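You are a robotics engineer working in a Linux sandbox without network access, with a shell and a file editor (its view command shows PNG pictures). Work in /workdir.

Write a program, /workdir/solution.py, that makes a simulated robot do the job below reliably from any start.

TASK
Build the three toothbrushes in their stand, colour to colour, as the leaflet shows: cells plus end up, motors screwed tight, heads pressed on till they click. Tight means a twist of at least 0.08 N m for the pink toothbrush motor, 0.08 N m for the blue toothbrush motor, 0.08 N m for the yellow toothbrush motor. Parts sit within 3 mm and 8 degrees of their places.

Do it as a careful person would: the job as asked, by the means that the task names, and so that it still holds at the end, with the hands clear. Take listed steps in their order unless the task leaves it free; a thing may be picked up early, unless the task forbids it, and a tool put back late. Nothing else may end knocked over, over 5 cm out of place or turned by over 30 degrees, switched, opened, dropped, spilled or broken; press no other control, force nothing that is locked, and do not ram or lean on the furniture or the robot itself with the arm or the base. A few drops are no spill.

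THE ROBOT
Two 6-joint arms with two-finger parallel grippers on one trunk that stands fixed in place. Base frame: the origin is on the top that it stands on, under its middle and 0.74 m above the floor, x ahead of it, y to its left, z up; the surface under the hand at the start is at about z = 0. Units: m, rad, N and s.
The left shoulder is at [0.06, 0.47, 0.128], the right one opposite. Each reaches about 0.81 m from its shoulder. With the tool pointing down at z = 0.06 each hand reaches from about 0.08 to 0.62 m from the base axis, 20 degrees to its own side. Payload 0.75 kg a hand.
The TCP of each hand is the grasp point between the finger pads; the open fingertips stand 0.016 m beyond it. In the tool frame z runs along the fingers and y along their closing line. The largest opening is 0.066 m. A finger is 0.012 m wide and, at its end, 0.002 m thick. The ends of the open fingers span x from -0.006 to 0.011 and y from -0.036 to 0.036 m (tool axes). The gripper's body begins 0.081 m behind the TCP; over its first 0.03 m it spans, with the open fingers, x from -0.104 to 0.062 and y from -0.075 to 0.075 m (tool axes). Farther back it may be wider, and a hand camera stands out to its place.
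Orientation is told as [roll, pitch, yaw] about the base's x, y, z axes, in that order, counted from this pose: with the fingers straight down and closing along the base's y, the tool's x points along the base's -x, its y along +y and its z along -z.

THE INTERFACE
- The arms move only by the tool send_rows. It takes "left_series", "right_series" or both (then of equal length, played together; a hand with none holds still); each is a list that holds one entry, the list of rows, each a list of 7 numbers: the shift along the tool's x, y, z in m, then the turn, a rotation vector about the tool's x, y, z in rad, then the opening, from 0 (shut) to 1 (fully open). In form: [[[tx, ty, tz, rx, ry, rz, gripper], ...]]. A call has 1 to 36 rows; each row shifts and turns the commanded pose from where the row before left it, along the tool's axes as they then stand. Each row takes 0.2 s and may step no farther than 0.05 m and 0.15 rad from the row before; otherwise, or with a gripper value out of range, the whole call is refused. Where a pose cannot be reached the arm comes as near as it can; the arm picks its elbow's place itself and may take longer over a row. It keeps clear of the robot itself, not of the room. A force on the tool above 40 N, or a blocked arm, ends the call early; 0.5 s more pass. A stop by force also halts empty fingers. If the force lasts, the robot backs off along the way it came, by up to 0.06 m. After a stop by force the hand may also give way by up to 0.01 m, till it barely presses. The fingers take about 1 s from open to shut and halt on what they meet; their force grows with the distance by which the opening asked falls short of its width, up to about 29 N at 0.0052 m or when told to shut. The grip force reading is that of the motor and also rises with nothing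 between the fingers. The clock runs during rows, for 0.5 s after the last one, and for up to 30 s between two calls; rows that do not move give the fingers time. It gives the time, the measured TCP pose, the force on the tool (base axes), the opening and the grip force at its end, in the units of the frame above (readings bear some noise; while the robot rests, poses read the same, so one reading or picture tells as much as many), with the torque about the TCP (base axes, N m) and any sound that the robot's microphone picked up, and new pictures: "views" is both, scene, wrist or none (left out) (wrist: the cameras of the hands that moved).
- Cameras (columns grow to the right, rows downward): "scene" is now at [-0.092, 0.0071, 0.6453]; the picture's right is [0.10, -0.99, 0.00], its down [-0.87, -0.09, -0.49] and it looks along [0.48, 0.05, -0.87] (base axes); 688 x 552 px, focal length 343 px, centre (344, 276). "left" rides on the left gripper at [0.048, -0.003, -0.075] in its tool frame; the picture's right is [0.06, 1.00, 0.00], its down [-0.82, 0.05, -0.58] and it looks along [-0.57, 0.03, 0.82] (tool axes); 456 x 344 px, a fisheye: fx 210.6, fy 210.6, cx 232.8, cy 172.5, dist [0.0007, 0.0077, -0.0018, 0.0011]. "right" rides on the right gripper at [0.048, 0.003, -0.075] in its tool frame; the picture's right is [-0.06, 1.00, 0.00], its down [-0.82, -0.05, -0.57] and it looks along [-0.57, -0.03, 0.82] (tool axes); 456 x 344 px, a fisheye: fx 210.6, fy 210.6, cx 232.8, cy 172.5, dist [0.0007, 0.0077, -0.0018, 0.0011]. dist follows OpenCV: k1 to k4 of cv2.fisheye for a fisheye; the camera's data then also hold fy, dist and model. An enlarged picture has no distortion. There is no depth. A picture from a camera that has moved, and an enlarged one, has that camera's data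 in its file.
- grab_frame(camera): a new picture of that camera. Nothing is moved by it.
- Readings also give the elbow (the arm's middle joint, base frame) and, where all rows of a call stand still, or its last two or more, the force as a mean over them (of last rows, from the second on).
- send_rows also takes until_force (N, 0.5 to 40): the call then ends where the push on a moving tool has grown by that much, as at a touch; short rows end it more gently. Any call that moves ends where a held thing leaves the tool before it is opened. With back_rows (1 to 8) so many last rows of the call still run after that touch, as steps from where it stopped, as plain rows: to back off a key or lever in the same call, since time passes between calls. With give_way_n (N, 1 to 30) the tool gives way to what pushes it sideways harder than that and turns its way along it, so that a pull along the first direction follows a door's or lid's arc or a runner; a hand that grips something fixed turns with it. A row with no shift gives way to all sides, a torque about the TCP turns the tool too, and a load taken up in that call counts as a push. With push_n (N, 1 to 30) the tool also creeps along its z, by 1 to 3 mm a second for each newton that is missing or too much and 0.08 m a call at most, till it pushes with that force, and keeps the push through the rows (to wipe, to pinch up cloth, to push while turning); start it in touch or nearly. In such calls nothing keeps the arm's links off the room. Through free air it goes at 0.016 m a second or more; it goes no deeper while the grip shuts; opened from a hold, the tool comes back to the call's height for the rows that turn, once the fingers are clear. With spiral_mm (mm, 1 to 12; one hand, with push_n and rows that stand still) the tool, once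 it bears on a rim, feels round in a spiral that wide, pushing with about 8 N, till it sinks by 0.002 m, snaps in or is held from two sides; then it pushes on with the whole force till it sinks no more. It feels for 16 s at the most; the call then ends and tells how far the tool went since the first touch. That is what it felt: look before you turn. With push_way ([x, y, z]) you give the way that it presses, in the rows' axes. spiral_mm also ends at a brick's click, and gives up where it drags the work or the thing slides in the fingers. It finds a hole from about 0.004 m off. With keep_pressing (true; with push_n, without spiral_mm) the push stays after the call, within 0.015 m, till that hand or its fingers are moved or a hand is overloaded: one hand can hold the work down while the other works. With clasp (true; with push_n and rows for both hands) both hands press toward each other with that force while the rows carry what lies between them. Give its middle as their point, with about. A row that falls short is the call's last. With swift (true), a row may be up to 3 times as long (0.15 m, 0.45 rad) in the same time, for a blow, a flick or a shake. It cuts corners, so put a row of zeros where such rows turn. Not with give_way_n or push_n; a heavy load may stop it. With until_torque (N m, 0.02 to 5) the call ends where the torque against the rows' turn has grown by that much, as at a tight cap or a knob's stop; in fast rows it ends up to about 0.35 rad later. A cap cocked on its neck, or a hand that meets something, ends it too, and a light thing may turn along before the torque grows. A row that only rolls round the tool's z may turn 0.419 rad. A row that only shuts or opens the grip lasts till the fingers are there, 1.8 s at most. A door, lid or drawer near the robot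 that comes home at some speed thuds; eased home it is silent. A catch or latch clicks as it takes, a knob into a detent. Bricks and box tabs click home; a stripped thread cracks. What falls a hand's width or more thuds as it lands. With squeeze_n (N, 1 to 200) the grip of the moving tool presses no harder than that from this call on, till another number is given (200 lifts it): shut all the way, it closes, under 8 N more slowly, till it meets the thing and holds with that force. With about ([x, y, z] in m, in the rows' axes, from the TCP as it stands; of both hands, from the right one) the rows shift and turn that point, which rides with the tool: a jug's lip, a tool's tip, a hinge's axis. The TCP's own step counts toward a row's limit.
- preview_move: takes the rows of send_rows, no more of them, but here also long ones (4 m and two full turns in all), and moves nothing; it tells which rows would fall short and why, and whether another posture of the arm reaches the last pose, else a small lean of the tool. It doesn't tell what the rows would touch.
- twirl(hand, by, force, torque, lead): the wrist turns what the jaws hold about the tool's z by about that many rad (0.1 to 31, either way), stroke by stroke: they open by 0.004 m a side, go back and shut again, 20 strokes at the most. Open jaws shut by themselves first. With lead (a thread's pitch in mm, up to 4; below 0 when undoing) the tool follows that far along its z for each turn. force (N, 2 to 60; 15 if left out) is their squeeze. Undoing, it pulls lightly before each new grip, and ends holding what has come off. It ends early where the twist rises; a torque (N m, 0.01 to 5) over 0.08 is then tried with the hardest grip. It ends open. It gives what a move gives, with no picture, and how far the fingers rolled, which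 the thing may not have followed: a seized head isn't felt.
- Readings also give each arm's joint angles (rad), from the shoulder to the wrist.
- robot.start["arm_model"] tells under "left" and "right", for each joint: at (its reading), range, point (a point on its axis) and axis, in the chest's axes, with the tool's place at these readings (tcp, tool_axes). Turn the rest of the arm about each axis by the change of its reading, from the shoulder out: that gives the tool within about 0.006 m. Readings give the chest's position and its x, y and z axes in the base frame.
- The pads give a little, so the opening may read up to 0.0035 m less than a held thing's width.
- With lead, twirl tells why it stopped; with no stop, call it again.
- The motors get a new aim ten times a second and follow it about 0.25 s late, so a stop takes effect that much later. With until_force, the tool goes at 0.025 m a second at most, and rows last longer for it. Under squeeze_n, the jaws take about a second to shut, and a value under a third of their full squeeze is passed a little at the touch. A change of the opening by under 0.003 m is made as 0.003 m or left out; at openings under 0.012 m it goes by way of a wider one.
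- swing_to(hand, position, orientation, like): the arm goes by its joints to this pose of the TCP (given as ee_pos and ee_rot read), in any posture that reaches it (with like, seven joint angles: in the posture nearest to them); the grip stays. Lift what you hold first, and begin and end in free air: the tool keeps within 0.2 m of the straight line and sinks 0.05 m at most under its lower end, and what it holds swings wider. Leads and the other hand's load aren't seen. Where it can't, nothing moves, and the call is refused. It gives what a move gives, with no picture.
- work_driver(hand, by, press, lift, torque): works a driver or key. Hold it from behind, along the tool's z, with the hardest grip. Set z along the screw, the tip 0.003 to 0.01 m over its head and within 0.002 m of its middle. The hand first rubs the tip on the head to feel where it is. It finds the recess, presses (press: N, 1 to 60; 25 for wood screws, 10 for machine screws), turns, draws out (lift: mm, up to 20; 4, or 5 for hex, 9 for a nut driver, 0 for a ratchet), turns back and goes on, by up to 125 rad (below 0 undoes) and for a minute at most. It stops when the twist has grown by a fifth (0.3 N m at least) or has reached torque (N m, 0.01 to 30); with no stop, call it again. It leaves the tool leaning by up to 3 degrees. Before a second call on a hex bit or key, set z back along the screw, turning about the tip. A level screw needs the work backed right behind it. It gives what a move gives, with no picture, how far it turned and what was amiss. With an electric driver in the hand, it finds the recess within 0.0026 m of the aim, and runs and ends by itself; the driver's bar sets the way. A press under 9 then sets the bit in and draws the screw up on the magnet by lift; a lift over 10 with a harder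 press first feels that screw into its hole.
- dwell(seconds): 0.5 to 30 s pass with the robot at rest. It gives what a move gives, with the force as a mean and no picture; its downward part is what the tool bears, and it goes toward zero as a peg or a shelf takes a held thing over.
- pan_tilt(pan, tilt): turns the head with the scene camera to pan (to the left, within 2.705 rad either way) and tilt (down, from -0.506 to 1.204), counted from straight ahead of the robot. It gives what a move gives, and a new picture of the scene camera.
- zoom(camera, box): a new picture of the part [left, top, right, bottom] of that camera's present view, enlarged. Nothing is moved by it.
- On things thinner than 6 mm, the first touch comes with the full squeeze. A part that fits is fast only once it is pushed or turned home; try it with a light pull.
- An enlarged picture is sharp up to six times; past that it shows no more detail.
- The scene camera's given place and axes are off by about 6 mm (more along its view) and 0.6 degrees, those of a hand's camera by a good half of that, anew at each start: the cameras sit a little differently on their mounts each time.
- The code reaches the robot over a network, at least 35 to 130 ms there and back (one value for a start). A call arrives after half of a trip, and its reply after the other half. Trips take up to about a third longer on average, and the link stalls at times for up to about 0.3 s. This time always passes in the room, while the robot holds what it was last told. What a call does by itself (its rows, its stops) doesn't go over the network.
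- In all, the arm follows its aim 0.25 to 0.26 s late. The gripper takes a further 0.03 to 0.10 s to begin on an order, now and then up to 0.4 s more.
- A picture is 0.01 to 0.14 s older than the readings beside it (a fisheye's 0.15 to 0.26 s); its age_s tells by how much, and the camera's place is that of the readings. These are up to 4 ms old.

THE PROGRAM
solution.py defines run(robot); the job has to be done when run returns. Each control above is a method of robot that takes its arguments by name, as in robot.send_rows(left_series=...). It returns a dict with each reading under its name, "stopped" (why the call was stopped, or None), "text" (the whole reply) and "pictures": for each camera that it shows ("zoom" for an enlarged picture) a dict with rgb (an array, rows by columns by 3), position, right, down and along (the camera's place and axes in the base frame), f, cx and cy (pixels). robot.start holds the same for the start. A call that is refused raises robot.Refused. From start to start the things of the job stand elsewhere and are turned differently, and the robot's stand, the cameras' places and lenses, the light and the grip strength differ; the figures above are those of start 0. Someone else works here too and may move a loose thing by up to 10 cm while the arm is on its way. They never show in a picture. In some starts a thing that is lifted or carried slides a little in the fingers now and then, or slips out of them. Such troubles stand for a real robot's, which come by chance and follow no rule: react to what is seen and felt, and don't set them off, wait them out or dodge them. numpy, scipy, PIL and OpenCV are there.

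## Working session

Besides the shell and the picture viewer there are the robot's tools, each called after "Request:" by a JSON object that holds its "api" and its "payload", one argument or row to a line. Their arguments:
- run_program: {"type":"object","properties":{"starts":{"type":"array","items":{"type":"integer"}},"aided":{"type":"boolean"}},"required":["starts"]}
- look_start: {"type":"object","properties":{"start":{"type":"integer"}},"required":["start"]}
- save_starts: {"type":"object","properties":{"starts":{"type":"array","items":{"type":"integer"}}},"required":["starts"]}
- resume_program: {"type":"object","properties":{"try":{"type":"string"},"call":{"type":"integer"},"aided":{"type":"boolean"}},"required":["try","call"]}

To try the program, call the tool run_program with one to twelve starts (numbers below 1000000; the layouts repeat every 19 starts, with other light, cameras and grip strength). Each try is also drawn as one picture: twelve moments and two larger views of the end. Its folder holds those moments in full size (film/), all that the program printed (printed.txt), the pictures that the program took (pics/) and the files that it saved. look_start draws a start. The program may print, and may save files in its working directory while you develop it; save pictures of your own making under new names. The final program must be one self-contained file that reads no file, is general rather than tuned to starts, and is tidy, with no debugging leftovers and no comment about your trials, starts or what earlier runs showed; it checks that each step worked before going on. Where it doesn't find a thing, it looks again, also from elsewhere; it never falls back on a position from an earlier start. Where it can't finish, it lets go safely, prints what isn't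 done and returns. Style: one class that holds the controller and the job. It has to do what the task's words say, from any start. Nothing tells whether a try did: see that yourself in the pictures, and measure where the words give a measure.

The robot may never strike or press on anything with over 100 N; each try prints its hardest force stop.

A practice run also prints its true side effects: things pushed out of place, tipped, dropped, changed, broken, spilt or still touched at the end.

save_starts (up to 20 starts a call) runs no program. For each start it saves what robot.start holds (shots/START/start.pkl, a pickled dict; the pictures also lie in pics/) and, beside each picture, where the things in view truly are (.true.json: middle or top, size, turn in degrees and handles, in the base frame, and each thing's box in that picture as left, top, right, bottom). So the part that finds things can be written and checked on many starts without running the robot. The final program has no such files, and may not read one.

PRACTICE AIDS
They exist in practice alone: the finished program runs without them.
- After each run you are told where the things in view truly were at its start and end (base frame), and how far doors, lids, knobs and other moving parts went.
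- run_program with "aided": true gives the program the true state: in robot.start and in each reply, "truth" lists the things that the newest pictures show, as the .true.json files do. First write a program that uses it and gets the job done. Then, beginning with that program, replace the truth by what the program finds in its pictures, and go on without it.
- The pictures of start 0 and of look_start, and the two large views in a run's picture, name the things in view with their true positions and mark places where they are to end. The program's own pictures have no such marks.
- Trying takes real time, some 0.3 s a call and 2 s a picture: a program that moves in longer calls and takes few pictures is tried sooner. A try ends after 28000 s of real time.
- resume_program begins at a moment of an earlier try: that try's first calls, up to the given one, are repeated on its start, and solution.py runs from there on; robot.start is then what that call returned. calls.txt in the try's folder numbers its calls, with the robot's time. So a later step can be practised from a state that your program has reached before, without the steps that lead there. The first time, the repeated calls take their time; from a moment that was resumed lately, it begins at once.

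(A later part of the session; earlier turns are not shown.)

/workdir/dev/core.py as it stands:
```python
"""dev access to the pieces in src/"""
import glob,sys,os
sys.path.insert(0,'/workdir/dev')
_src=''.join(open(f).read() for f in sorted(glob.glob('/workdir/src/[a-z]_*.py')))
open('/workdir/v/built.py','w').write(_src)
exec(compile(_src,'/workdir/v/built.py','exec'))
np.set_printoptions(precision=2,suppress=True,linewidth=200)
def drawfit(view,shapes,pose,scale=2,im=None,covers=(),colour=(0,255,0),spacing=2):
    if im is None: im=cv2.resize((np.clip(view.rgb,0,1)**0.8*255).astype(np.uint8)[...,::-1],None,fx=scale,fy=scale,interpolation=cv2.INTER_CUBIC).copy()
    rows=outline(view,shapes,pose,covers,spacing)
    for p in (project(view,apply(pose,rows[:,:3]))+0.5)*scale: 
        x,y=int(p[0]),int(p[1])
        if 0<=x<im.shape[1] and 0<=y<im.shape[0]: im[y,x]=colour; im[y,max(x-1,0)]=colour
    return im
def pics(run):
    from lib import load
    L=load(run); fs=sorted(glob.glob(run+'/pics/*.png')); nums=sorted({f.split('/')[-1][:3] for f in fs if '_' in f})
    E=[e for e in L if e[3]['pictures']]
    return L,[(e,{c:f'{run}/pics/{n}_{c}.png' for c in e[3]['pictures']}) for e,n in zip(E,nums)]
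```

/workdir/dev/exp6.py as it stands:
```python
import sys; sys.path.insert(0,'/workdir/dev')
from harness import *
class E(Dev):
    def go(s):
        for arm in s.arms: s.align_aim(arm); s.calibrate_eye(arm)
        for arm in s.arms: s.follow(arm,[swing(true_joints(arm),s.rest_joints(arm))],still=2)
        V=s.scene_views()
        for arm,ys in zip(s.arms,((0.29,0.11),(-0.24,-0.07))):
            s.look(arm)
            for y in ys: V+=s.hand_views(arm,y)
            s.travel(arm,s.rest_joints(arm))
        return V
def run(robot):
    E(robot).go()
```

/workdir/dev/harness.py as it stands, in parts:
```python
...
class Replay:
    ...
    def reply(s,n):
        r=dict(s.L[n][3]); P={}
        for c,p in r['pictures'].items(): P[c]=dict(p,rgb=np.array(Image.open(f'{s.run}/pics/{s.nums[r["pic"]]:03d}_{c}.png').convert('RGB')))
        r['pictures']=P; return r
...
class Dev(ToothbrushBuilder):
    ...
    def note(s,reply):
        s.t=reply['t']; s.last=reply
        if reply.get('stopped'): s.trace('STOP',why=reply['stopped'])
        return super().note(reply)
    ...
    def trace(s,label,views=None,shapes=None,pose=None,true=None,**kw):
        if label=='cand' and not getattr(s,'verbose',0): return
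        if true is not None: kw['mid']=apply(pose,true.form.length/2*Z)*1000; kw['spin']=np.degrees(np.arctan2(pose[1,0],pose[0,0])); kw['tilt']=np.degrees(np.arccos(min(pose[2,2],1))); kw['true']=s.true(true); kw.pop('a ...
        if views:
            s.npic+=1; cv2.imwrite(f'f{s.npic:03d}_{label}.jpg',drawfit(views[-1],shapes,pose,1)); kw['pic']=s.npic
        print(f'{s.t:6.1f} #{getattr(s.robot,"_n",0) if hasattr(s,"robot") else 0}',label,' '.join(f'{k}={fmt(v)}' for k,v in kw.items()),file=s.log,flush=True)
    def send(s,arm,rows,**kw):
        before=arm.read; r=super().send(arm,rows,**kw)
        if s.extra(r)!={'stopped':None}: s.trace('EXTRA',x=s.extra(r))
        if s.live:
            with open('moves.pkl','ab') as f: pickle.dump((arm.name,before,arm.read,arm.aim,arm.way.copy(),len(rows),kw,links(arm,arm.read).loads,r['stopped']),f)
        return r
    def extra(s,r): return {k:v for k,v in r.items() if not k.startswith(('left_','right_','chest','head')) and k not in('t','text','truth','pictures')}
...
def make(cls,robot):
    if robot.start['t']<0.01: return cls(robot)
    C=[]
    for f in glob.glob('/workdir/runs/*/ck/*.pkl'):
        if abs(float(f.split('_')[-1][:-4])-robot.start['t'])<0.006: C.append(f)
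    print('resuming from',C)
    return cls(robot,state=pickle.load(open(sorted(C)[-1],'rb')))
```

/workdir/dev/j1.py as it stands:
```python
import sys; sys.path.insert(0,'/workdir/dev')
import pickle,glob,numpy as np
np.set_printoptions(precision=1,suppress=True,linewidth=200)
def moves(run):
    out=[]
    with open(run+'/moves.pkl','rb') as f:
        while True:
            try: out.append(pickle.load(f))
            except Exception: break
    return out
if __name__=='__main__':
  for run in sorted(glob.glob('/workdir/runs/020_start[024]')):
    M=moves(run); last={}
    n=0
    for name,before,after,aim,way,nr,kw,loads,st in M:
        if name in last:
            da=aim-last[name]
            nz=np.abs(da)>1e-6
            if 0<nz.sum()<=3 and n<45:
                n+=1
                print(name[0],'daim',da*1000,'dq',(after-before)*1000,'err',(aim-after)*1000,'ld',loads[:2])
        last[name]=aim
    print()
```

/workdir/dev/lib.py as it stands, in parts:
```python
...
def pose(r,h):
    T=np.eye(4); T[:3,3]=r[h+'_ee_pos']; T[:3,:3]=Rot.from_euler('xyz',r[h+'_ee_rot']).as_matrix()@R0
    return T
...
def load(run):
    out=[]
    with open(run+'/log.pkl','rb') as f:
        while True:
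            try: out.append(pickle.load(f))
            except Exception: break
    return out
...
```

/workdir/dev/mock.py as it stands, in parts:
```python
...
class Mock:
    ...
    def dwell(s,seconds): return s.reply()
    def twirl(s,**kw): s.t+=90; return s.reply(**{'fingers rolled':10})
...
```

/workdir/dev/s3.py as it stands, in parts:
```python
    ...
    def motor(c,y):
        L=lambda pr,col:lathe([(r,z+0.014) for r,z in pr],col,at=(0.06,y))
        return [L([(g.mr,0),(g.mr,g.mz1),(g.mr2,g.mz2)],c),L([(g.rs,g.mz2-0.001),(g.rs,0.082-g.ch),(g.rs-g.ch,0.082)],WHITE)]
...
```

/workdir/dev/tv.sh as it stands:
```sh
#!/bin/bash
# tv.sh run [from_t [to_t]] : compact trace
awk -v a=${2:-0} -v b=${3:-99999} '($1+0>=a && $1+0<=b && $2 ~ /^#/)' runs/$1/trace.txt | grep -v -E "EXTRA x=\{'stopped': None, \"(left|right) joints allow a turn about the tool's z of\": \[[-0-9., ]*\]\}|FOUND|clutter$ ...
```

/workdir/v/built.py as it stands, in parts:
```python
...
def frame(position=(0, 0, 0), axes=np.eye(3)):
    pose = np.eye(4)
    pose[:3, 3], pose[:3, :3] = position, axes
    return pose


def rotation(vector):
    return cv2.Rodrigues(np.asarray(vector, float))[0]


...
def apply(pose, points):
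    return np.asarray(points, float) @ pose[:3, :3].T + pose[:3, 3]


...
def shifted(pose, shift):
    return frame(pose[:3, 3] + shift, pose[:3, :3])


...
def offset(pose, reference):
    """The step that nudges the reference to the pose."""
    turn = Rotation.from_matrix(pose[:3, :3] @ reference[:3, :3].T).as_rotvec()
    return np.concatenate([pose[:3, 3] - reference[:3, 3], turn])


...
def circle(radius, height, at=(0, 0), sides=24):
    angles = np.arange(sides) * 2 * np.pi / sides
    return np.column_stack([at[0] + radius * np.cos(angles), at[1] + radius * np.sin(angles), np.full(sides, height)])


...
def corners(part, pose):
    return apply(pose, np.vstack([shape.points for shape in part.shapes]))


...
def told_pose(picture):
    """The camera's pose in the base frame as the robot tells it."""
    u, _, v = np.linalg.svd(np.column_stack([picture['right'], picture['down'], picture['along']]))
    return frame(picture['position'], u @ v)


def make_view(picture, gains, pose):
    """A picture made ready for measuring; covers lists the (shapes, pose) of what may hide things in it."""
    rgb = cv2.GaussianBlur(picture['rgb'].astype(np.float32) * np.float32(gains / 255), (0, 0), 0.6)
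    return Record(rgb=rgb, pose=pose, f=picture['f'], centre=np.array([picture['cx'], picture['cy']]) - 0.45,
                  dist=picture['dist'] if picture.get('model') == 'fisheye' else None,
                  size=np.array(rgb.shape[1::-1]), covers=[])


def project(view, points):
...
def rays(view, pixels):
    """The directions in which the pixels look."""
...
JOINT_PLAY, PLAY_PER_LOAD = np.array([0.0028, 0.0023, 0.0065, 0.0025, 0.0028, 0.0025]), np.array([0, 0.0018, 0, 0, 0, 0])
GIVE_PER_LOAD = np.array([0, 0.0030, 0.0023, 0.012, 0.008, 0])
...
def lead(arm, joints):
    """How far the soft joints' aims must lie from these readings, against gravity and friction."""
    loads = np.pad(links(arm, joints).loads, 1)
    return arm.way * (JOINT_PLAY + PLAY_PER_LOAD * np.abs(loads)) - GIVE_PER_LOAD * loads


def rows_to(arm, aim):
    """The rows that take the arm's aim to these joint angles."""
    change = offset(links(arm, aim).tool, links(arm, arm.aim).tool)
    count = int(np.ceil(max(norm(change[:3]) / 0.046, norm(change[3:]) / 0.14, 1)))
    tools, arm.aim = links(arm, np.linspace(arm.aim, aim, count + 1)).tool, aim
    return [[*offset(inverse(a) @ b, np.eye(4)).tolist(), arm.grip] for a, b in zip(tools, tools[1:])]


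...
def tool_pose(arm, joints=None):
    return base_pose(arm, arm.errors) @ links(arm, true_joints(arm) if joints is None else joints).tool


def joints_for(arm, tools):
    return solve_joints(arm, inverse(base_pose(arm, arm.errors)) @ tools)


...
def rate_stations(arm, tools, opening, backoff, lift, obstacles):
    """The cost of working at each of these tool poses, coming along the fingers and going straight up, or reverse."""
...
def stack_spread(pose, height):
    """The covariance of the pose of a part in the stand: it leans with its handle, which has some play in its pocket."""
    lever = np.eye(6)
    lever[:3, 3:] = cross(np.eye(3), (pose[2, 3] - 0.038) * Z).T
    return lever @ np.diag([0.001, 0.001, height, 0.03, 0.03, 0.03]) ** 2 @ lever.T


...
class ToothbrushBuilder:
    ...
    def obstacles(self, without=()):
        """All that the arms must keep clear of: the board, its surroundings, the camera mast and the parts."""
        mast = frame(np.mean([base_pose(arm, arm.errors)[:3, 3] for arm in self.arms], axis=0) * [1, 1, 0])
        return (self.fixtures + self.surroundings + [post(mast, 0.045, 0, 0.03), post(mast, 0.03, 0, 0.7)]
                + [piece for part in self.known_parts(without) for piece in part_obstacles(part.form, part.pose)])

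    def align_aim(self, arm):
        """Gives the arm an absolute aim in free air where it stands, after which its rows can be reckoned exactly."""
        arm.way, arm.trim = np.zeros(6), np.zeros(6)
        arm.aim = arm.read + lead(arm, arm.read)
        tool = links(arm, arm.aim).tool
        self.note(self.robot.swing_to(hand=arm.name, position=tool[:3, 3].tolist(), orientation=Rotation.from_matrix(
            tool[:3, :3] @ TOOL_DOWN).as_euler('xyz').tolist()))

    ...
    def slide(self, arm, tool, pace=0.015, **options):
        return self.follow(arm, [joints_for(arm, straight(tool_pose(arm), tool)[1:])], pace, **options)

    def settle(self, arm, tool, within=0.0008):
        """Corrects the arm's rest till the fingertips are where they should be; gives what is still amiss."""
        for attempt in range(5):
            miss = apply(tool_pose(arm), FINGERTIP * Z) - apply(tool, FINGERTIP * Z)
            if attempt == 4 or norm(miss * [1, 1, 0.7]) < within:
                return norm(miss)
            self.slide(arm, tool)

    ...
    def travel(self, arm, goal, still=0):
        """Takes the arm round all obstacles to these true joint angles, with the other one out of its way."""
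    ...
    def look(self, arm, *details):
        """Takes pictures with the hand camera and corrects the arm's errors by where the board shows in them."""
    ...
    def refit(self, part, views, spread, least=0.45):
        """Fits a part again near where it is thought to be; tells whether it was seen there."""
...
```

```bash
cd /workdir; python3 - <<'E'
import sys; sys.path.insert(0,'dev')
from harness import *
from q2 import survey_run
ims=[]
for k in (15,0,2,7,1,3):
    st=pickle.load(open(f'shots/{k}/start.pkl','rb')); p=st['pictures']['scene']
    v=make_view(p,np.ones(3),told_pose(p)); im=p['rgb'][...,::-1].copy()
    for x,c in ((0.45,(0,255,0)),(0.5,(0,255,255)),(0.55,(0,0,255)),(0.6,(255,0,255)),(0.65,(255,0,0))):
        for q in project(v,np.column_stack([np.full(60,x),np.linspace(-.7,.7,60),np.zeros(60)])): cv2.circle(im,(int(q[0]),int(q[1])),1,c,-1)
    cv2.putText(im,str(k),(5,25),0,1,(0,0,255),2)
    ims.append(cv2.resize(im,(620,497)))
cv2.imwrite('v/a.jpg',np.vstack([np.hstack(ims[:3]),np.hstack(ims[3:])]))
E
```

```text
(no output)
```

View /workdir/v/a.jpg

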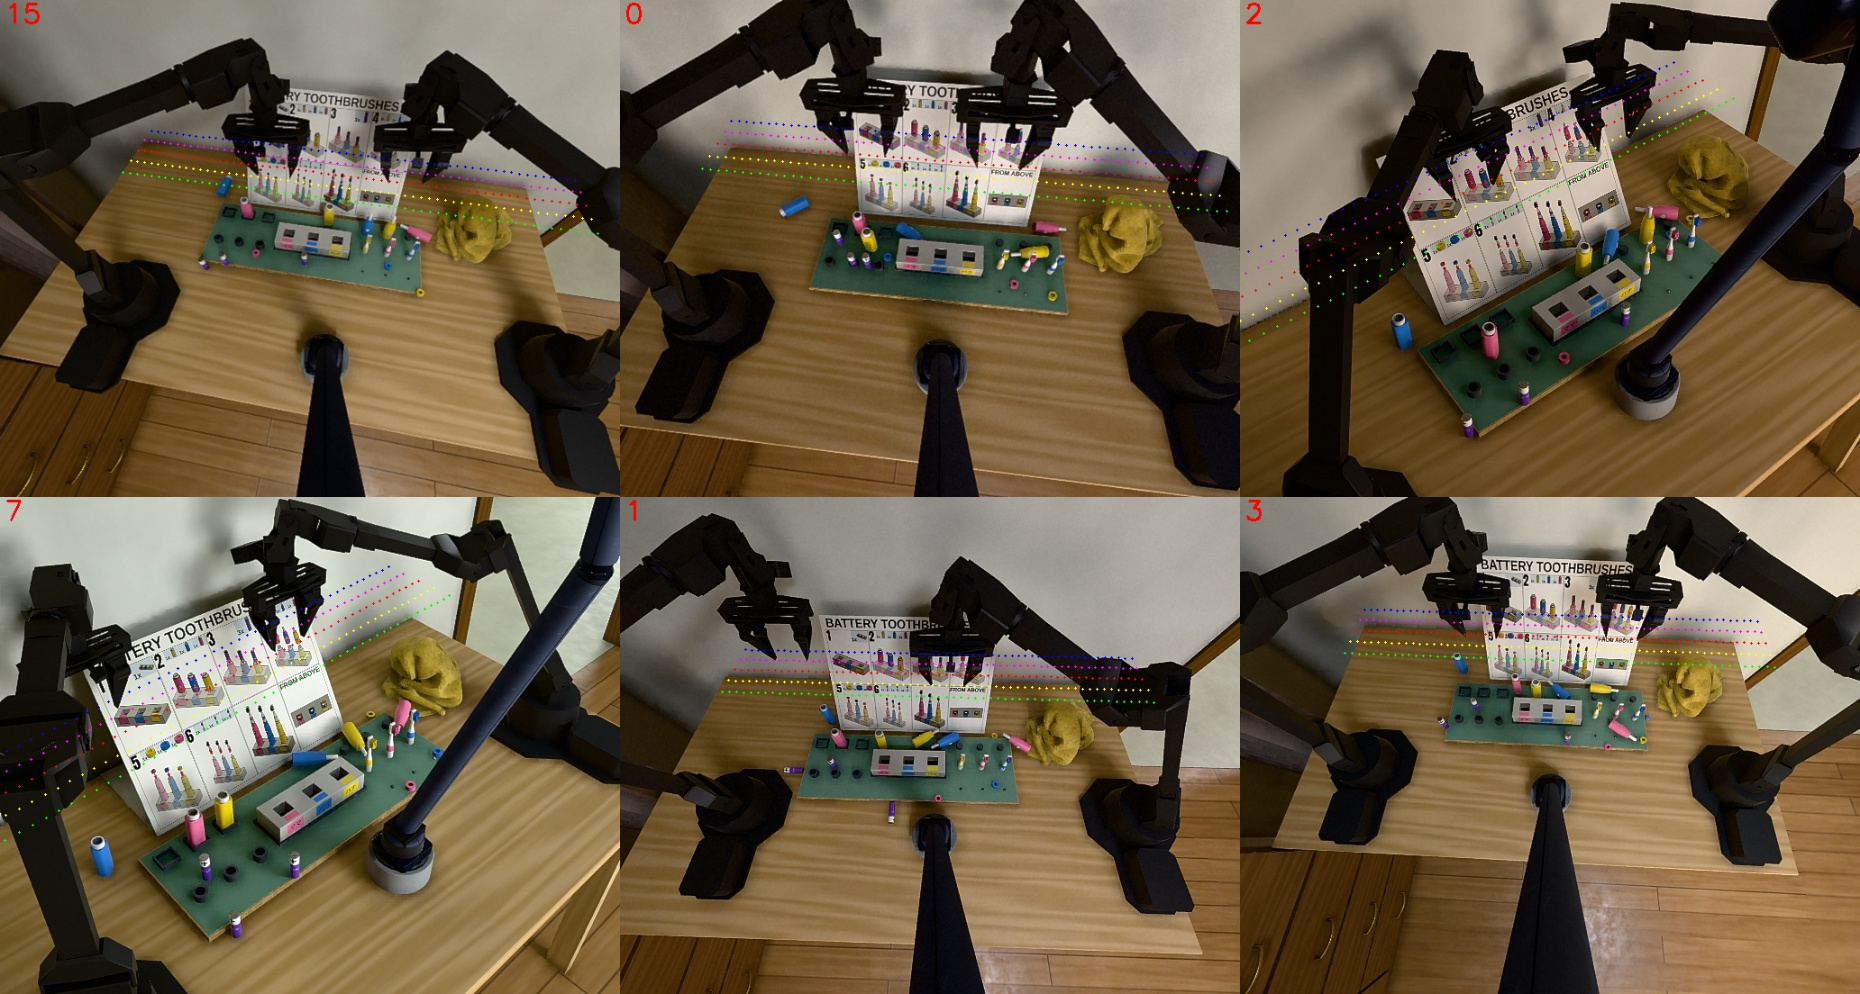

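```bash
cd /workdir
cat > solution.py <<'E'
import sys; sys.path.insert(0,'/workdir/dev')
from harness import *
import traceback
class E(Dev):
    def screw(self, motor):
        grasps = np.array([frame(0.055 * Z, rotation(spin * Z) @ TOOL_DOWN) for spin in SPINS])
        tools, opening = frame(motor.pose[:3, 3]) @ grasps, 0.036
        costs = [rate_stations(arm, tools, opening, np.full(len(tools), 0.05), 0, self.obstacles([motor]))
                 + np.abs(joints_for(arm, tools)[:, 5]) / 10 for arm in self.arms]
        number, spin = np.unravel_index(np.argmin(costs), np.shape(costs))
        arm = self.arms[number]
        arm.grip = opening / FULL_OPENING
        self.travel(arm, joints_for(arm, tools[spin] @ frame(-0.05 * Z)), still=2)
        for n in range(6):
            self.refit(motor, self.look(arm, corners(motor, motor.pose)), stack_spread(motor.pose, 0.003))
            tool = frame(apply(motor.pose, 0.040 * Z) + FINGERTIP * Z, tools[spin, :3, :3])
            self.slide(arm, tool @ frame(-0.035 * Z))
            self.slide(arm, tool)
            self.settle(arm, tool)
            reply = self.note(self.robot.twirl(hand=arm.name, by=9, force=15, torque=0.12, lead=2))
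            self.trace('twirled', d=offset(tool_pose(arm), tool) * 1000, op=arm.opening * 1000, x=self.extra(reply))
            print(n,reply['t'],reply['text'].split('head pan')[1][20:],reply[arm.name+'_ft_torque'])
            arm.aim, arm.grip = arm.read + lead(arm, arm.read) + arm.trim, opening / FULL_OPENING
            self.slide(arm, shifted(tool_pose(arm), 0.05 * Z))
            self.align_aim(arm)
            self.slide(arm, tool @ frame(-0.05 * Z), still=2)
            motor.pose=shifted(motor.pose,-min(motor.pose[2,3]-.088,.003)*Z)
            if reply['fingers rolled'] < 6 and n>3: break
        self.refit(motor, self.look(arm, corners(motor, motor.pose)), stack_spread(motor.pose, 0.003))
def run(robot):
    b=make(E,robot)
    try:
        for p in (1.3,-1.3,0.5): robot.pan_tilt(pan=p,tilt=0.55)
        b.screw([p for p in b.parts if p.kind=='motor' and p.pocket is not None][0])
    except Exception: print(traceback.format_exc()[-600:])
E
ls runs/020_start0/ck; sed -n 140,143p runs/020_start0/calls.txt | cut -c1-150
```

```text
112_117.90.pkl
117_130.50.pkl
141_160.50.pkl
157_258.20.pkl
180_286.20.pkl
238_348.30.pkl
35_41.00.pkl
75_80.10.pkl
140 159.2 s zoom
141 160.5 s dwell
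142 166.6 s send_rows
143 166.7 s grab_frame
```

Request:
{"api": "resume_program", "payload": {
  "try": "020_start0",
  "call": 141,
  "aided": true
}}

```text
start 0: the program ran to its end; ended at 428 s after 57 calls; force stops 0; side effects: none; picture: runs/021_start0/film.png
truly, at the start (base frame, m): pink toothbrush handle middle [0.291, 0.211, 0.049], turned -90.0 degrees; toothbrush dry cell middle [0.203, 0.179, 0.039], turned 28.0 degrees; pink name ring middle [0.189, -0.146, 0.018], turned -47.0 degrees; blue toothbrush handle middle [0.348, 0.401, 0.012], turned -138.0 degrees; toothbrush dry cell middle [0.201, 0.211, 0.039], turned -90.0 degrees; blue name ring middle [0.227, 0.139, 0.018], turned 57.0 degrees; yellow toothbrush handle middle [0.25, 0.182, 0.049], turned -102.0 degrees; toothbrush dry cell middle [0.254, 0.255, 0.039], turned 134.0 degrees; yellow name ring middle [0.171, -0.227, 0.018], turned -90.0 degrees; pink toothbrush motor middle [0.351, -0.24, 0.012], turned 32.0 degrees; pink bristled brush head middle [0.229, -0.171, 0.052], turned -90.0 degrees; blue toothbrush motor middle [0.285, 0.088, 0.026], turned 148.0 degrees; blue bristled brush head middle [0.229, -0.227, 0.052], turned -90.0 degrees; yellow toothbrush motor middle [0.267, -0.18, 0.026], turned -168.0 degrees; yellow bristled brush head middle [0.229, -0.115, 0.052], turned -90.0 degrees; toothbrush leaflet middle [0.448, 0.025, 0.133], turned -90.0 degrees
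truly, at the end (base frame, m): pink toothbrush handle middle [0.291, 0.211, 0.049], turned -90.0 degrees; toothbrush dry cell middle [0.231, -0.041, 0.082], turned 126.0 degrees; pink name ring middle [0.189, -0.146, 0.018], turned -47.0 degrees; blue toothbrush handle middle [0.348, 0.401, 0.012], turned -138.0 degrees; toothbrush dry cell middle [0.201, 0.211, 0.039], turned -90.0 degrees; blue name ring middle [0.227, 0.139, 0.018], turned 57.0 degrees; yellow toothbrush handle middle [0.231, -0.042, 0.061], turned -94.0 degrees; toothbrush dry cell middle [0.254, 0.255, 0.039], turned 134.0 degrees; yellow name ring middle [0.171, -0.227, 0.018], turned -90.0 degrees; pink toothbrush motor middle [0.351, -0.24, 0.012], turned 32.0 degrees; pink bristled brush head middle [0.229, -0.171, 0.052], turned -90.0 degrees; blue toothbrush motor middle [0.285, 0.088, 0.026], turned 148.0 degrees; blue bristled brush head middle [0.229, -0.227, 0.052], turned -90.0 degrees; yellow toothbrush motor middle [0.231, -0.042, 0.128], turned 80.0 degrees; yellow bristled brush head middle [0.229, -0.115, 0.052], turned -90.0 degrees; stone toothbrush stand middle [0.231, 0.02, 0.032], turned -90.0 degrees
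resuming from ['/workdir/runs/020_start0/ck/141_160.50.pkl']
0 259.7 ]
fingers rolled: 9.006
strokes: 4 [-0.07, 0.06, 0.0]
1 323.2 ]
fingers rolled: 9.006
strokes: 4 [0.0, -0.03, 0.05]
2 378.7 ]
fingers rolled: 4.171
strokes: 4
stopped: the twist at the wrist rose to the torque asked for [-0.12, -0.06, 0.01]
3 399.6 ]
fingers rolled: 0.087
strokes: 2
stopped: the twist at the wrist rose to the torque asked for [-0.11, 0.0, 0.04]
4 423.1 ]
fingers rolled: 0.087
strokes: 2
stopped: the twist at the wrist rose to the torque asked for [-0.1, 0.02, 0.04]
```

```bash
cd /workdir; X="look|travelled" dev/tv.sh 021_start0; ls runs/021_start0/pics | head -8; python3 - <<'E'
import cv2,glob,numpy as np
f=sorted(glob.glob('runs/021_start0/pics/*scene.png'))[-3:]
print(f)
cv2.imwrite('v/a.jpg',np.hstack([cv2.imread(x) for x in (f[0],f[2],f[1])]))
E
```

```text
 173.8 #3 refit part=yellow motor hits=102 share=0.55 d=[-0.4 0.4 -0.7 4.6 -9.5 -6.2] mid=[ -0.4 -62. 135.2] spin=105 tilt=0.597 true=[ 0. -62. 135.]y-91.0t0 pic=16
 259.7 #10 twirled d=[ 5.2 -2. -11.7 8.5 -39.2 1849. ] op=65.9 x={'fingers rolled': 9.006, 'strokes': 4}
 268.1 #15 refit part=yellow motor hits=108 share=0.582 d=[0.5 0.1 0.3 4.6 0. 3.2] mid=[ 0.1 -62. 132.5] spin=105 tilt=0.859 true=[ 0. -62. 132.]y119.0t0 pic=17
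 323.2 #19 twirled d=[ -0.9 -5.1 -9.8 1.1 12.9 -2704. ] op=65.9 x={'fingers rolled': 9.006, 'strokes': 4}
 333.5 #24 refit part=yellow motor hits=106 share=0.591 d=[ 0.2 -0.1 0.2 0.6 -0.1 -2.5] mid=[ 0.2 -62.1 129.6] spin=105 tilt=0.896 true=[ 0. -62. 129.]y-32.0t0 pic=18
 378.7 #29 STOP why=the twist at the wrist rose to the torque asked for
 378.7 #29 twirled d=[ -0.8 -1.2 -9.3 15. -20. -232.4] op=65.9 x={'stopped': 'the twist at the wrist rose to the torque asked for', 'fingers rolled': 4.171, 'strokes': 4}
 383.6 #34 refit part=yellow motor hits=110 share=0.6 d=[ 0.2 -0.3 -1. -2.7 0.2 -0.7] mid=[ 0.4 -62.4 128. ] spin=105 tilt=0.739 true=[ 0. -62. 128.]y81.0t0 pic=19
 399.6 #37 STOP why=the twist at the wrist rose to the torque asked for
 399.6 #37 twirled d=[ -0.5 -0.6 -1.3 -5.2 -2.8 -146.4] op=35.1 x={'stopped': 'the twist at the wrist rose to the torque asked for', 'fingers rolled': 0.087, 'strokes': 2}
 403.8 #42 refit part=yellow motor hits=111 share=0.615 d=[-0.1 0.3 -0.9 -2.7 2.9 -0.4] mid=[ 0.5 -62. 128.1] spin=105 tilt=0.593 true=[ 0. -62. 128.]y81.0t0 pic=20
 423.1 #49 STOP why=the twist at the wrist rose to the torque asked for
 423.1 #49 twirled d=[ -0.1 -0. 0.7 -6.3 -3.2 -178.9] op=34.7 x={'stopped': 'the twist at the wrist rose to the torque asked for', 'fingers rolled': 0.087, 'strokes': 2}
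 427.4 #54 refit part=yellow motor hits=113 share=0.604 d=[ 0. -0. -0.7 1.5 -0.5 -6.7] mid=[ 0.5 -62.1 128.3] spin=104 tilt=0.671 true=[ 0. -62. 128.]y80.0t0 pic=21
166_scene.json
166_scene.png
167_scene.json
167_scene.png
168_scene.json
168_scene.png
170_right.json
170_right.png
['runs/021_start0/pics/166_scene.png', 'runs/021_start0/pics/167_scene.png', 'runs/021_start0/pics/168_scene.png']
```

View /workdir/v/a.jpg

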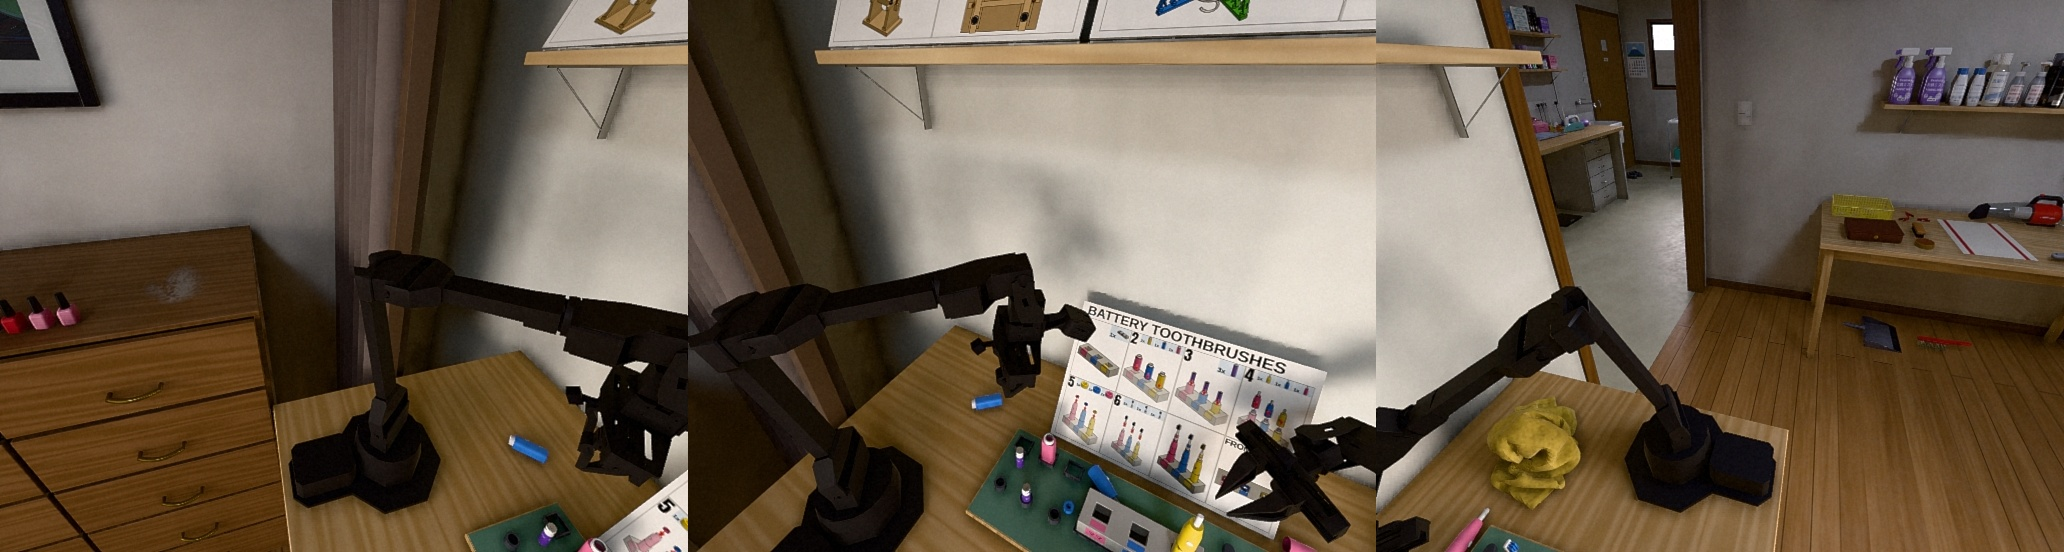

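```bash
cd /workdir; python3 - <<'E'
import sys; sys.path.insert(0,'dev')
from harness import *
def V(n):
    j=json.load(open(f'runs/021_start0/pics/{n}_scene.json')); j['rgb']=np.zeros((552,688,3),np.uint8); 
    return make_view(j,np.ones(3),frame((-.231,-.02,0))@told_pose(j))
def hit(v,px,axis,val):
    r=rays(v,np.array(px,float)); o=v.pose[:3,3]; return (o+r*(val-o[axis])/r[axis]).round(3)
np.set_printoptions(precision=3)
a,b,c=V(166),V(168),V(167)
print('table corner back-left',hit(a,(519,352),2,0),hit(b,(955-688,326),2,0),'front-left',hit(a,(274,405),2,0))
for x in (0.32,0.34):
  print('bracket bottom',hit(b,(928-688,128),0,x),'top',hit(b,(922-688,66),0,x), 'right bracket', hit(c,(1465-1376,137),0,x))
y=hit(b,(922-688,66),0,.33)[1]
print('bracket front',hit(b,(871-688,68),1,y),'shelf corner dir',rays(b,np.array([818-688,64.])),b.pose[:3,3])
for yy in (.65,.7): print('curtain',hit(a,(335,100),1,yy),hit(a,(400,100),1,yy),hit(a,(335,380),1,yy))
E
```

```text
table corner back-left [0.3   0.626 0.   ] [0.302 0.629 0.   ] front-left [-0.383  0.631  0.   ]
bracket bottom [0.32  0.638 0.566] top [0.32  0.63  0.687] right bracket [ 0.32  -0.68   0.566]
bracket bottom [0.34  0.658 0.562] top [0.34  0.649 0.687] right bracket [ 0.34  -0.696  0.562]
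bracket front [0.198 0.639 0.684] shelf corner dir [0.551 0.835 0.003] [-0.308  0.025  0.688]
curtain [-0.22   0.65   0.642] [-0.111  0.65   0.64 ] [-0.228  0.65   0.018]
curtain [-0.207  0.7    0.638] [-0.088  0.7    0.636] [-0.216  0.7   -0.04 ]
```

```bash
cd /workdir
cat > solution.py <<'E'
import sys; sys.path.insert(0,'/workdir/dev')
from harness import *
import traceback
def run(robot):
    b=make(Dev,robot); arm=b.arms[1]; out=[]
    b.slide(arm,shifted(tool_pose(arm),0.03*Z),still=2)
    J=lambda r: np.array(r['right_joint angles'])[JOINTS]
    for j,step,n in ((4,.003,7),(3,.003,7),(0,.002,7),(2,.004,7)):
        for sign in (1,-1,-1,1)[:3]:
            for i in range(n):
                r=b.send(arm,rows_to(arm,arm.aim+sign*step*np.eye(6)[j])); row=[arm.aim.copy(),J(r)]
                for k in (0.5,1.5): row.append(J(b.note(b.robot.dwell(seconds=k))))
                out.append((j,*row))
    pickle.dump(out,open('steps.pkl','wb'))
E
```

```text
(no output)
```

Request:
{"api": "resume_program", "payload": {
  "try": "020_start0",
  "call": 141,
  "aided": true
}}

```text
start 0: the program ran to its end; ended at 512 s after 253 calls; force stops 0; side effects: none; picture: runs/022_start0/film.png
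truly, at the start (base frame, m): pink toothbrush handle middle [0.291, 0.211, 0.049], turned -90.0 degrees; toothbrush dry cell middle [0.203, 0.179, 0.039], turned 28.0 degrees; pink name ring middle [0.189, -0.146, 0.018], turned -47.0 degrees; blue toothbrush handle middle [0.348, 0.401, 0.012], turned -138.0 degrees; toothbrush dry cell middle [0.201, 0.211, 0.039], turned -90.0 degrees; blue name ring middle [0.227, 0.139, 0.018], turned 57.0 degrees; yellow toothbrush handle middle [0.25, 0.182, 0.049], turned -102.0 degrees; toothbrush dry cell middle [0.254, 0.255, 0.039], turned 134.0 degrees; yellow name ring middle [0.171, -0.227, 0.018], turned -90.0 degrees; pink toothbrush motor middle [0.351, -0.24, 0.012], turned 32.0 degrees; pink bristled brush head middle [0.229, -0.171, 0.052], turned -90.0 degrees; blue toothbrush motor middle [0.285, 0.088, 0.026], turned 148.0 degrees; blue bristled brush head middle [0.229, -0.227, 0.052], turned -90.0 degrees; yellow toothbrush motor middle [0.267, -0.18, 0.026], turned -168.0 degrees; yellow bristled brush head middle [0.229, -0.115, 0.052], turned -90.0 degrees; toothbrush leaflet middle [0.448, 0.025, 0.133], turned -90.0 degrees
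truly, at the end (base frame, m): pink toothbrush handle middle [0.291, 0.211, 0.049], turned -90.0 degrees; pink name ring middle [0.189, -0.146, 0.018], turned -47.0 degrees; blue toothbrush handle middle [0.348, 0.401, 0.012], turned -138.0 degrees; toothbrush dry cell middle [0.201, 0.211, 0.039], turned -90.0 degrees; blue name ring middle [0.227, 0.139, 0.018], turned 57.0 degrees; yellow toothbrush handle middle [0.231, -0.042, 0.061], turned -89.0 degrees; toothbrush dry cell middle [0.254, 0.255, 0.039], turned 134.0 degrees; yellow name ring middle [0.171, -0.227, 0.018], turned -90.0 degrees; pink toothbrush motor middle [0.351, -0.24, 0.012], turned 32.0 degrees; pink bristled brush head middle [0.229, -0.171, 0.052], turned -90.0 degrees; blue toothbrush motor middle [0.285, 0.088, 0.026], turned 148.0 degrees; blue bristled brush head middle [0.229, -0.227, 0.052], turned -90.0 degrees; yellow toothbrush motor middle [0.231, -0.042, 0.135], turned -91.0 degrees; yellow bristled brush head middle [0.229, -0.115, 0.052], turned -90.0 degrees; stone toothbrush stand middle [0.231, 0.02, 0.032], turned -90.0 degrees; toothbrush leaflet middle [0.448, 0.025, 0.133], turned -90.0 degrees
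resuming from ['/workdir/runs/020_start0/ck/141_160.50.pkl']
```

```bash
cd /workdir; python3 - <<'E'
import pickle,numpy as np,cv2
O=pickle.load(open('runs/022_start0/steps.pkl','rb'))
import matplotlib
E
python3 - <<'E'
import pickle,numpy as np
np.set_printoptions(precision=0,suppress=True,linewidth=220)
O=pickle.load(open('/workdir/runs/022_start0/steps.pkl','rb'))
for j in (4,3,0,2):
    R=[o for o in O if o[0]==j]; z=R[0][2][j]
    print('joint',j)
    for name,k in (('aim',1),('now',2),('+.5',3),('+2 ',4)): print(name,' '.join(f'{(o[k][j]-z)*1000:4.0f}' for o in R))
    for m in range(6):
        if m!=j: print(' q%d'%m,' '.join(f'{(o[2][m]-R[0][2][m])*1000:4.0f}' for o in R),'|',' '.join(f'{(o[4][m]-o[2][m])*1000:.0f}' for o in R))
E
```

```text
joint 4
aim    4    7   10   13   16   19   22   19   16   13   10    7    4    1   -2   -5   -8  -11  -14  -17  -20
now    0    2    2   12   12   14   14   14   14   14   12   11    7    7    0    0   -5   -7  -12  -12  -17
+.5    0    2    2   12   14   14   14   14   14   14   11   11    7    5    0    0   -5   -7  -12  -14  -17
+2     0    2    2   12   14   14   14   14   14   14   11   11    7    5    0    0   -7   -7  -12  -14  -17
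 q0    0    0    0    0    0    0    0    0    0   -2   -2   -2   -2   -2   -2   -2   -2   -2   -2   -2   -2 | 0 0 0 0 0 0 0 0 -2 0 0 0 0 0 0 0 0 0 0 0 0
 q1    0   -1   -3   -7   -7   -8  -10  -10  -12  -12  -12  -14  -14  -14  -14  -14  -15  -15  -15  -15  -15 | -1 -2 -2 0 -1 0 0 -2 0 0 -2 0 0 0 0 -1 0 0 0 0 -2
 q2    0   -2   -4   -4   -7   -7   -7   -6   -6   -6   -7   -7   -7   -7   -7   -6   -6   -6   -6   -6   -6 | -2 -2 2 -3 0 0 1 0 0 -1 0 0 0 0 1 0 0 0 0 0 0
 q3    0    0   -2   -3   -3   -3   -3   -3   -5   -5   -5   -5   -5   -3   -3   -3   -3   -3   -3   -5   -5 | 0 -2 0 0 0 0 0 -2 0 0 0 0 2 0 0 0 0 0 0 0 0
 q5    0    0    0    6    6    6    6    6    6    6    6    6    6    6    6    6    4    4    9    9    9 | 0 0 0 0 0 0 0 0 0 0 0 0 0 0 0 0 0 0 0 0 0
joint 3
aim    8   11   14   17   20   23   26   23   20   17   14   11    8    5    2   -1   -4   -7  -10  -13  -16
now    0    2    2   10   10   10   19   19   14   14   14    9    9    3    3   -2   -7   -7  -11  -12  -21
+.5    2    2    2   10   10   10   19   19   14   14   14    9    9    3    3   -2   -7   -7  -12  -12  -21
+2     2    2    2   10   10   10   19   19   14   14   14    9    9    3    3   -2   -7   -7  -12  -12  -21
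 q0    0    0    0    0    0    0    0    0    0    0    0    0    0    0    0    0    0    0    0    0    0 | 0 0 0 0 0 0 0 0 0 0 0 0 0 0 0 0 0 0 0 0 0
 q1    0    0    0    0    0    0    0   -2   -2   -2   -2   -2   -2   -2   -4   -4   -4   -4   -4   -4   -4 | 0 0 0 0 0 0 -2 0 0 0 0 0 0 -2 0 0 0 0 0 0 0
 q2    0    2    0    0    0    0    4    6    4    4    4    4    4    4    4    4    4    4    4    4    2 | 2 -2 0 0 0 -1 0 -2 0 0 0 0 0 0 0 0 0 0 0 0 -2
 q4    0   -2   -2   -4   -4   -4   -4   -6   -4   -4   -6   -6   -6   -6   -6   -6   -6   -7   -7   -7   -6 | 0 0 0 0 0 0 -2 2 0 -2 0 0 0 0 0 0 0 0 0 0 2
 q5    0    0    0    0    0    0   -7   -7   -5   -5   -5   -3   -3   -3   -3   -3   -2   -2   -2    0    0 | 0 0 0 0 0 0 0 0 0 0 0 0 0 0 0 0 0 0 2 0 0
joint 0
aim    0    2    4    6    8   10   12   10    8    6    4    2    0   -2   -4   -6   -8  -10  -12  -14  -16
now    0    0    3    3    7    8   12   12   12   10    8    7    3    1    1    0   -6   -6   -9  -11  -13
+.5    0    0    3    5    7    8   12   12   12   10    8    7    3    1    1   -2   -6   -6   -9  -11  -13
+2     0    1    3    5    8    8   12   12   12   10    8    7    3    1    1   -2   -6   -6   -9  -11  -13
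 q1    0    2    2    2    0    0    0    0    0    2    2    2    2    2    2    2    2    2    2    2    2 | 0 0 0 -2 0 0 0 0 2 0 0 0 0 0 0 0 0 0 0 0 0
 q2    0    0    0    0    1    3    1    1    1    0    1    1    0    0   -2   -2   -2   -2    0   -2   -2 | 0 0 0 1 2 -2 0 0 -1 1 0 -1 0 -2 0 0 0 2 -2 0 0
 q3    0    0    0    0    0    0    0   -2   -2    0    0    0    0    0   -2   -4   -2   -2   -2   -2   -2 | 0 0 0 0 0 0 -2 0 0 0 0 0 0 0 0 0 0 0 0 0 0
 q4    0    0    0   -2   -3   -3   -2   -2   -2   -2   -2   -2    0    2    2    0    0    0    0    2    0 | 0 0 -2 0 0 1 0 0 0 0 0 0 0 2 -2 0 0 0 0 0 0
 q5    0    0    2    2    2   -2   -2   -2   -2   -2   -2   -2   -2   -3    2    2    2    2    2    2    0 | 0 0 0 0 0 0 0 0 0 0 0 0 0 0 0 0 0 0 0 0 0
joint 2
aim    0    4    8   12   16   20   24   20   16   12    8    4    0   -4   -8  -12  -16  -20  -24  -28  -32
now    0    5    9   16   19   21   23   24   23   21   19   16    7    5    0   -2   -9  -11  -12  -16  -21
+.5    0    7    9   16   19   21   23   24   23   21   19   12    7    3   -2   -5   -9  -11  -14  -18  -25
+2     2    7    9   17   21   23   23   23   23   19   19   12    7    3   -2   -5  -11  -11  -14  -19  -25
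 q0    0    0    0    0    0   -1   -1   -1   -1   -1   -1   -1   -1   -1   -1   -1   -1   -1   -1   -1   -1 | 0 0 0 0 -1 0 0 0 0 0 0 0 0 0 0 0 0 0 0 0 -2
 q1    0    0    0    0    0    0    0    0    0    0    0    0    0    0    0    0    0    2    2    2    2 | 0 0 0 0 0 0 0 0 0 0 0 0 0 0 0 0 2 0 0 0 0
 q3    0    0    0    2    2    0    0    0    0    0    0    0    0    0    0    0    0    0    0    0    0 | 0 0 0 0 0 0 0 0 0 0 0 0 0 0 0 0 0 0 0 0 0
 q4    0   -2   -2   -2   -3   -3   -2    0    0    0    0   -2    0    2    2    2    2    2    0    0    2 | -2 0 0 0 0 0 2 0 0 0 -2 0 2 0 0 0 2 -2 0 2 0
 q5    0    5    3   -4    0    0    5    5    3    3    5    5    5    5    7    7    7    7   -4   -2    3 | 5 0 0 0 0 0 0 0 0 0 0 -4 0 0 0 0 0 0 0 0 0Traceback (most recent call last):
  File "<stdin>", line 3, in <module>
ModuleNotFoundError: No module named 'matplotlib'
```

```bash
cd /workdir; cat > dev/j3.py <<'E'
import sys; sys.path.insert(0,'/workdir/dev')
from core import *
from j1 import moves
np.set_printoptions(precision=2,suppress=True,linewidth=220)
D=[[] for j in range(6)]
for run in sorted(glob.glob('/workdir/runs/020_start[024]')):
    hist={}
    for name,before,after,aim,way,nr,kw,loads,st in moves(run):
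        l=np.pad(loads,1); res=aim-after-(way*(JOINT_PLAY+PLAY_PER_LOAD*np.abs(l))-GIVE_PER_LOAD*l)
        big=np.abs(after-before)>0.015
        for j in range(6):
            if big[j] and not st and abs(res[j])<.02:
                h=hist.setdefault((name,j),[])
                if len(h)>=4: D[j].append((res[j],h[-1],np.mean(h[-4:-1]),way[j],nr,run[-1],name))
                h.append(res[j])
for j in range(6):
    A=np.array([d[:5] for d in D[j]],float); A[:,:3]*=1000
    X_=np.column_stack([A[:,1],A[:,2],A[:,3]]); c=np.linalg.lstsq(X_,A[:,0],rcond=None)[0]
    print(j,len(A),'rms',A[:,0].std().round(2),'mean',A[:,0].mean().round(2),'gain1',(A[:,0]-A[:,1]).std().round(2),'coef prev,avg,way',c,'left',(A[:,0]-X_@c).std().round(2),
      'by start',[round(np.mean([d[0]*1000 for d in D[j] if d[5]==k and d[6]=='right']),1) for k in '024'])
E
python3 dev/j3.py
```

```text
0 43 rms 2.72 mean 0.34 gain1 3.45 coef prev,avg,way [ 0.24  0.12 -0.44] left 2.62 by start [np.float64(1.2), np.float64(-0.8), np.float64(1.1)]
1 143 rms 4.31 mean 2.15 gain1 5.05 coef prev,avg,way [ 0.29  0.45 -0.01] left 4.01 by start [np.float64(2.0), np.float64(2.3), np.float64(1.1)]
2 163 rms 5.34 mean 1.05 gain1 6.84 coef prev,avg,way [0.17 0.21 1.15] left 5.14 by start [np.float64(2.7), np.float64(-0.5), np.float64(2.7)]
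3 45 rms 4.09 mean 0.56 gain1 5.42 coef prev,avg,way [0.08 0.08 0.57] left 4.03 by start [np.float64(-1.0), np.float64(1.1), np.float64(0.3)]
4 174 rms 4.47 mean -0.68 gain1 5.88 coef prev,avg,way [0.13 0.14 1.06] left 4.31 by start [np.float64(-0.9), np.float64(0.0), np.float64(-2.3)]
5 89 rms 5.23 mean -0.09 gain1 6.53 coef prev,avg,way [ 0.12  0.47 -1.07] left 4.77 by start [np.float64(1.1), np.float64(-3.3), np.float64(1.7)]
```

```bash
cd /workdir; python3 - <<'E'
import cv2,numpy as np,glob
f=[glob.glob(p)[0] for p in ('runs/020_start0/f026*','runs/020_start0/f028*','runs/020_start2/f025*','runs/020_start2/f027*','runs/020_start4/f010*','runs/020_start4/f012*')]
I=[cv2.imread(x) for x in f]; print([i.shape for i in I])
I=[cv2.resize(i,(600,600)) for i in I]
cv2.imwrite('v/a.jpg',np.vstack([np.hstack(I[:3]),np.hstack(I[3:])]))
E
```

```text
[(456, 456, 3), (456, 456, 3), (456, 456, 3), (456, 456, 3), (456, 456, 3), (456, 456, 3)]
```

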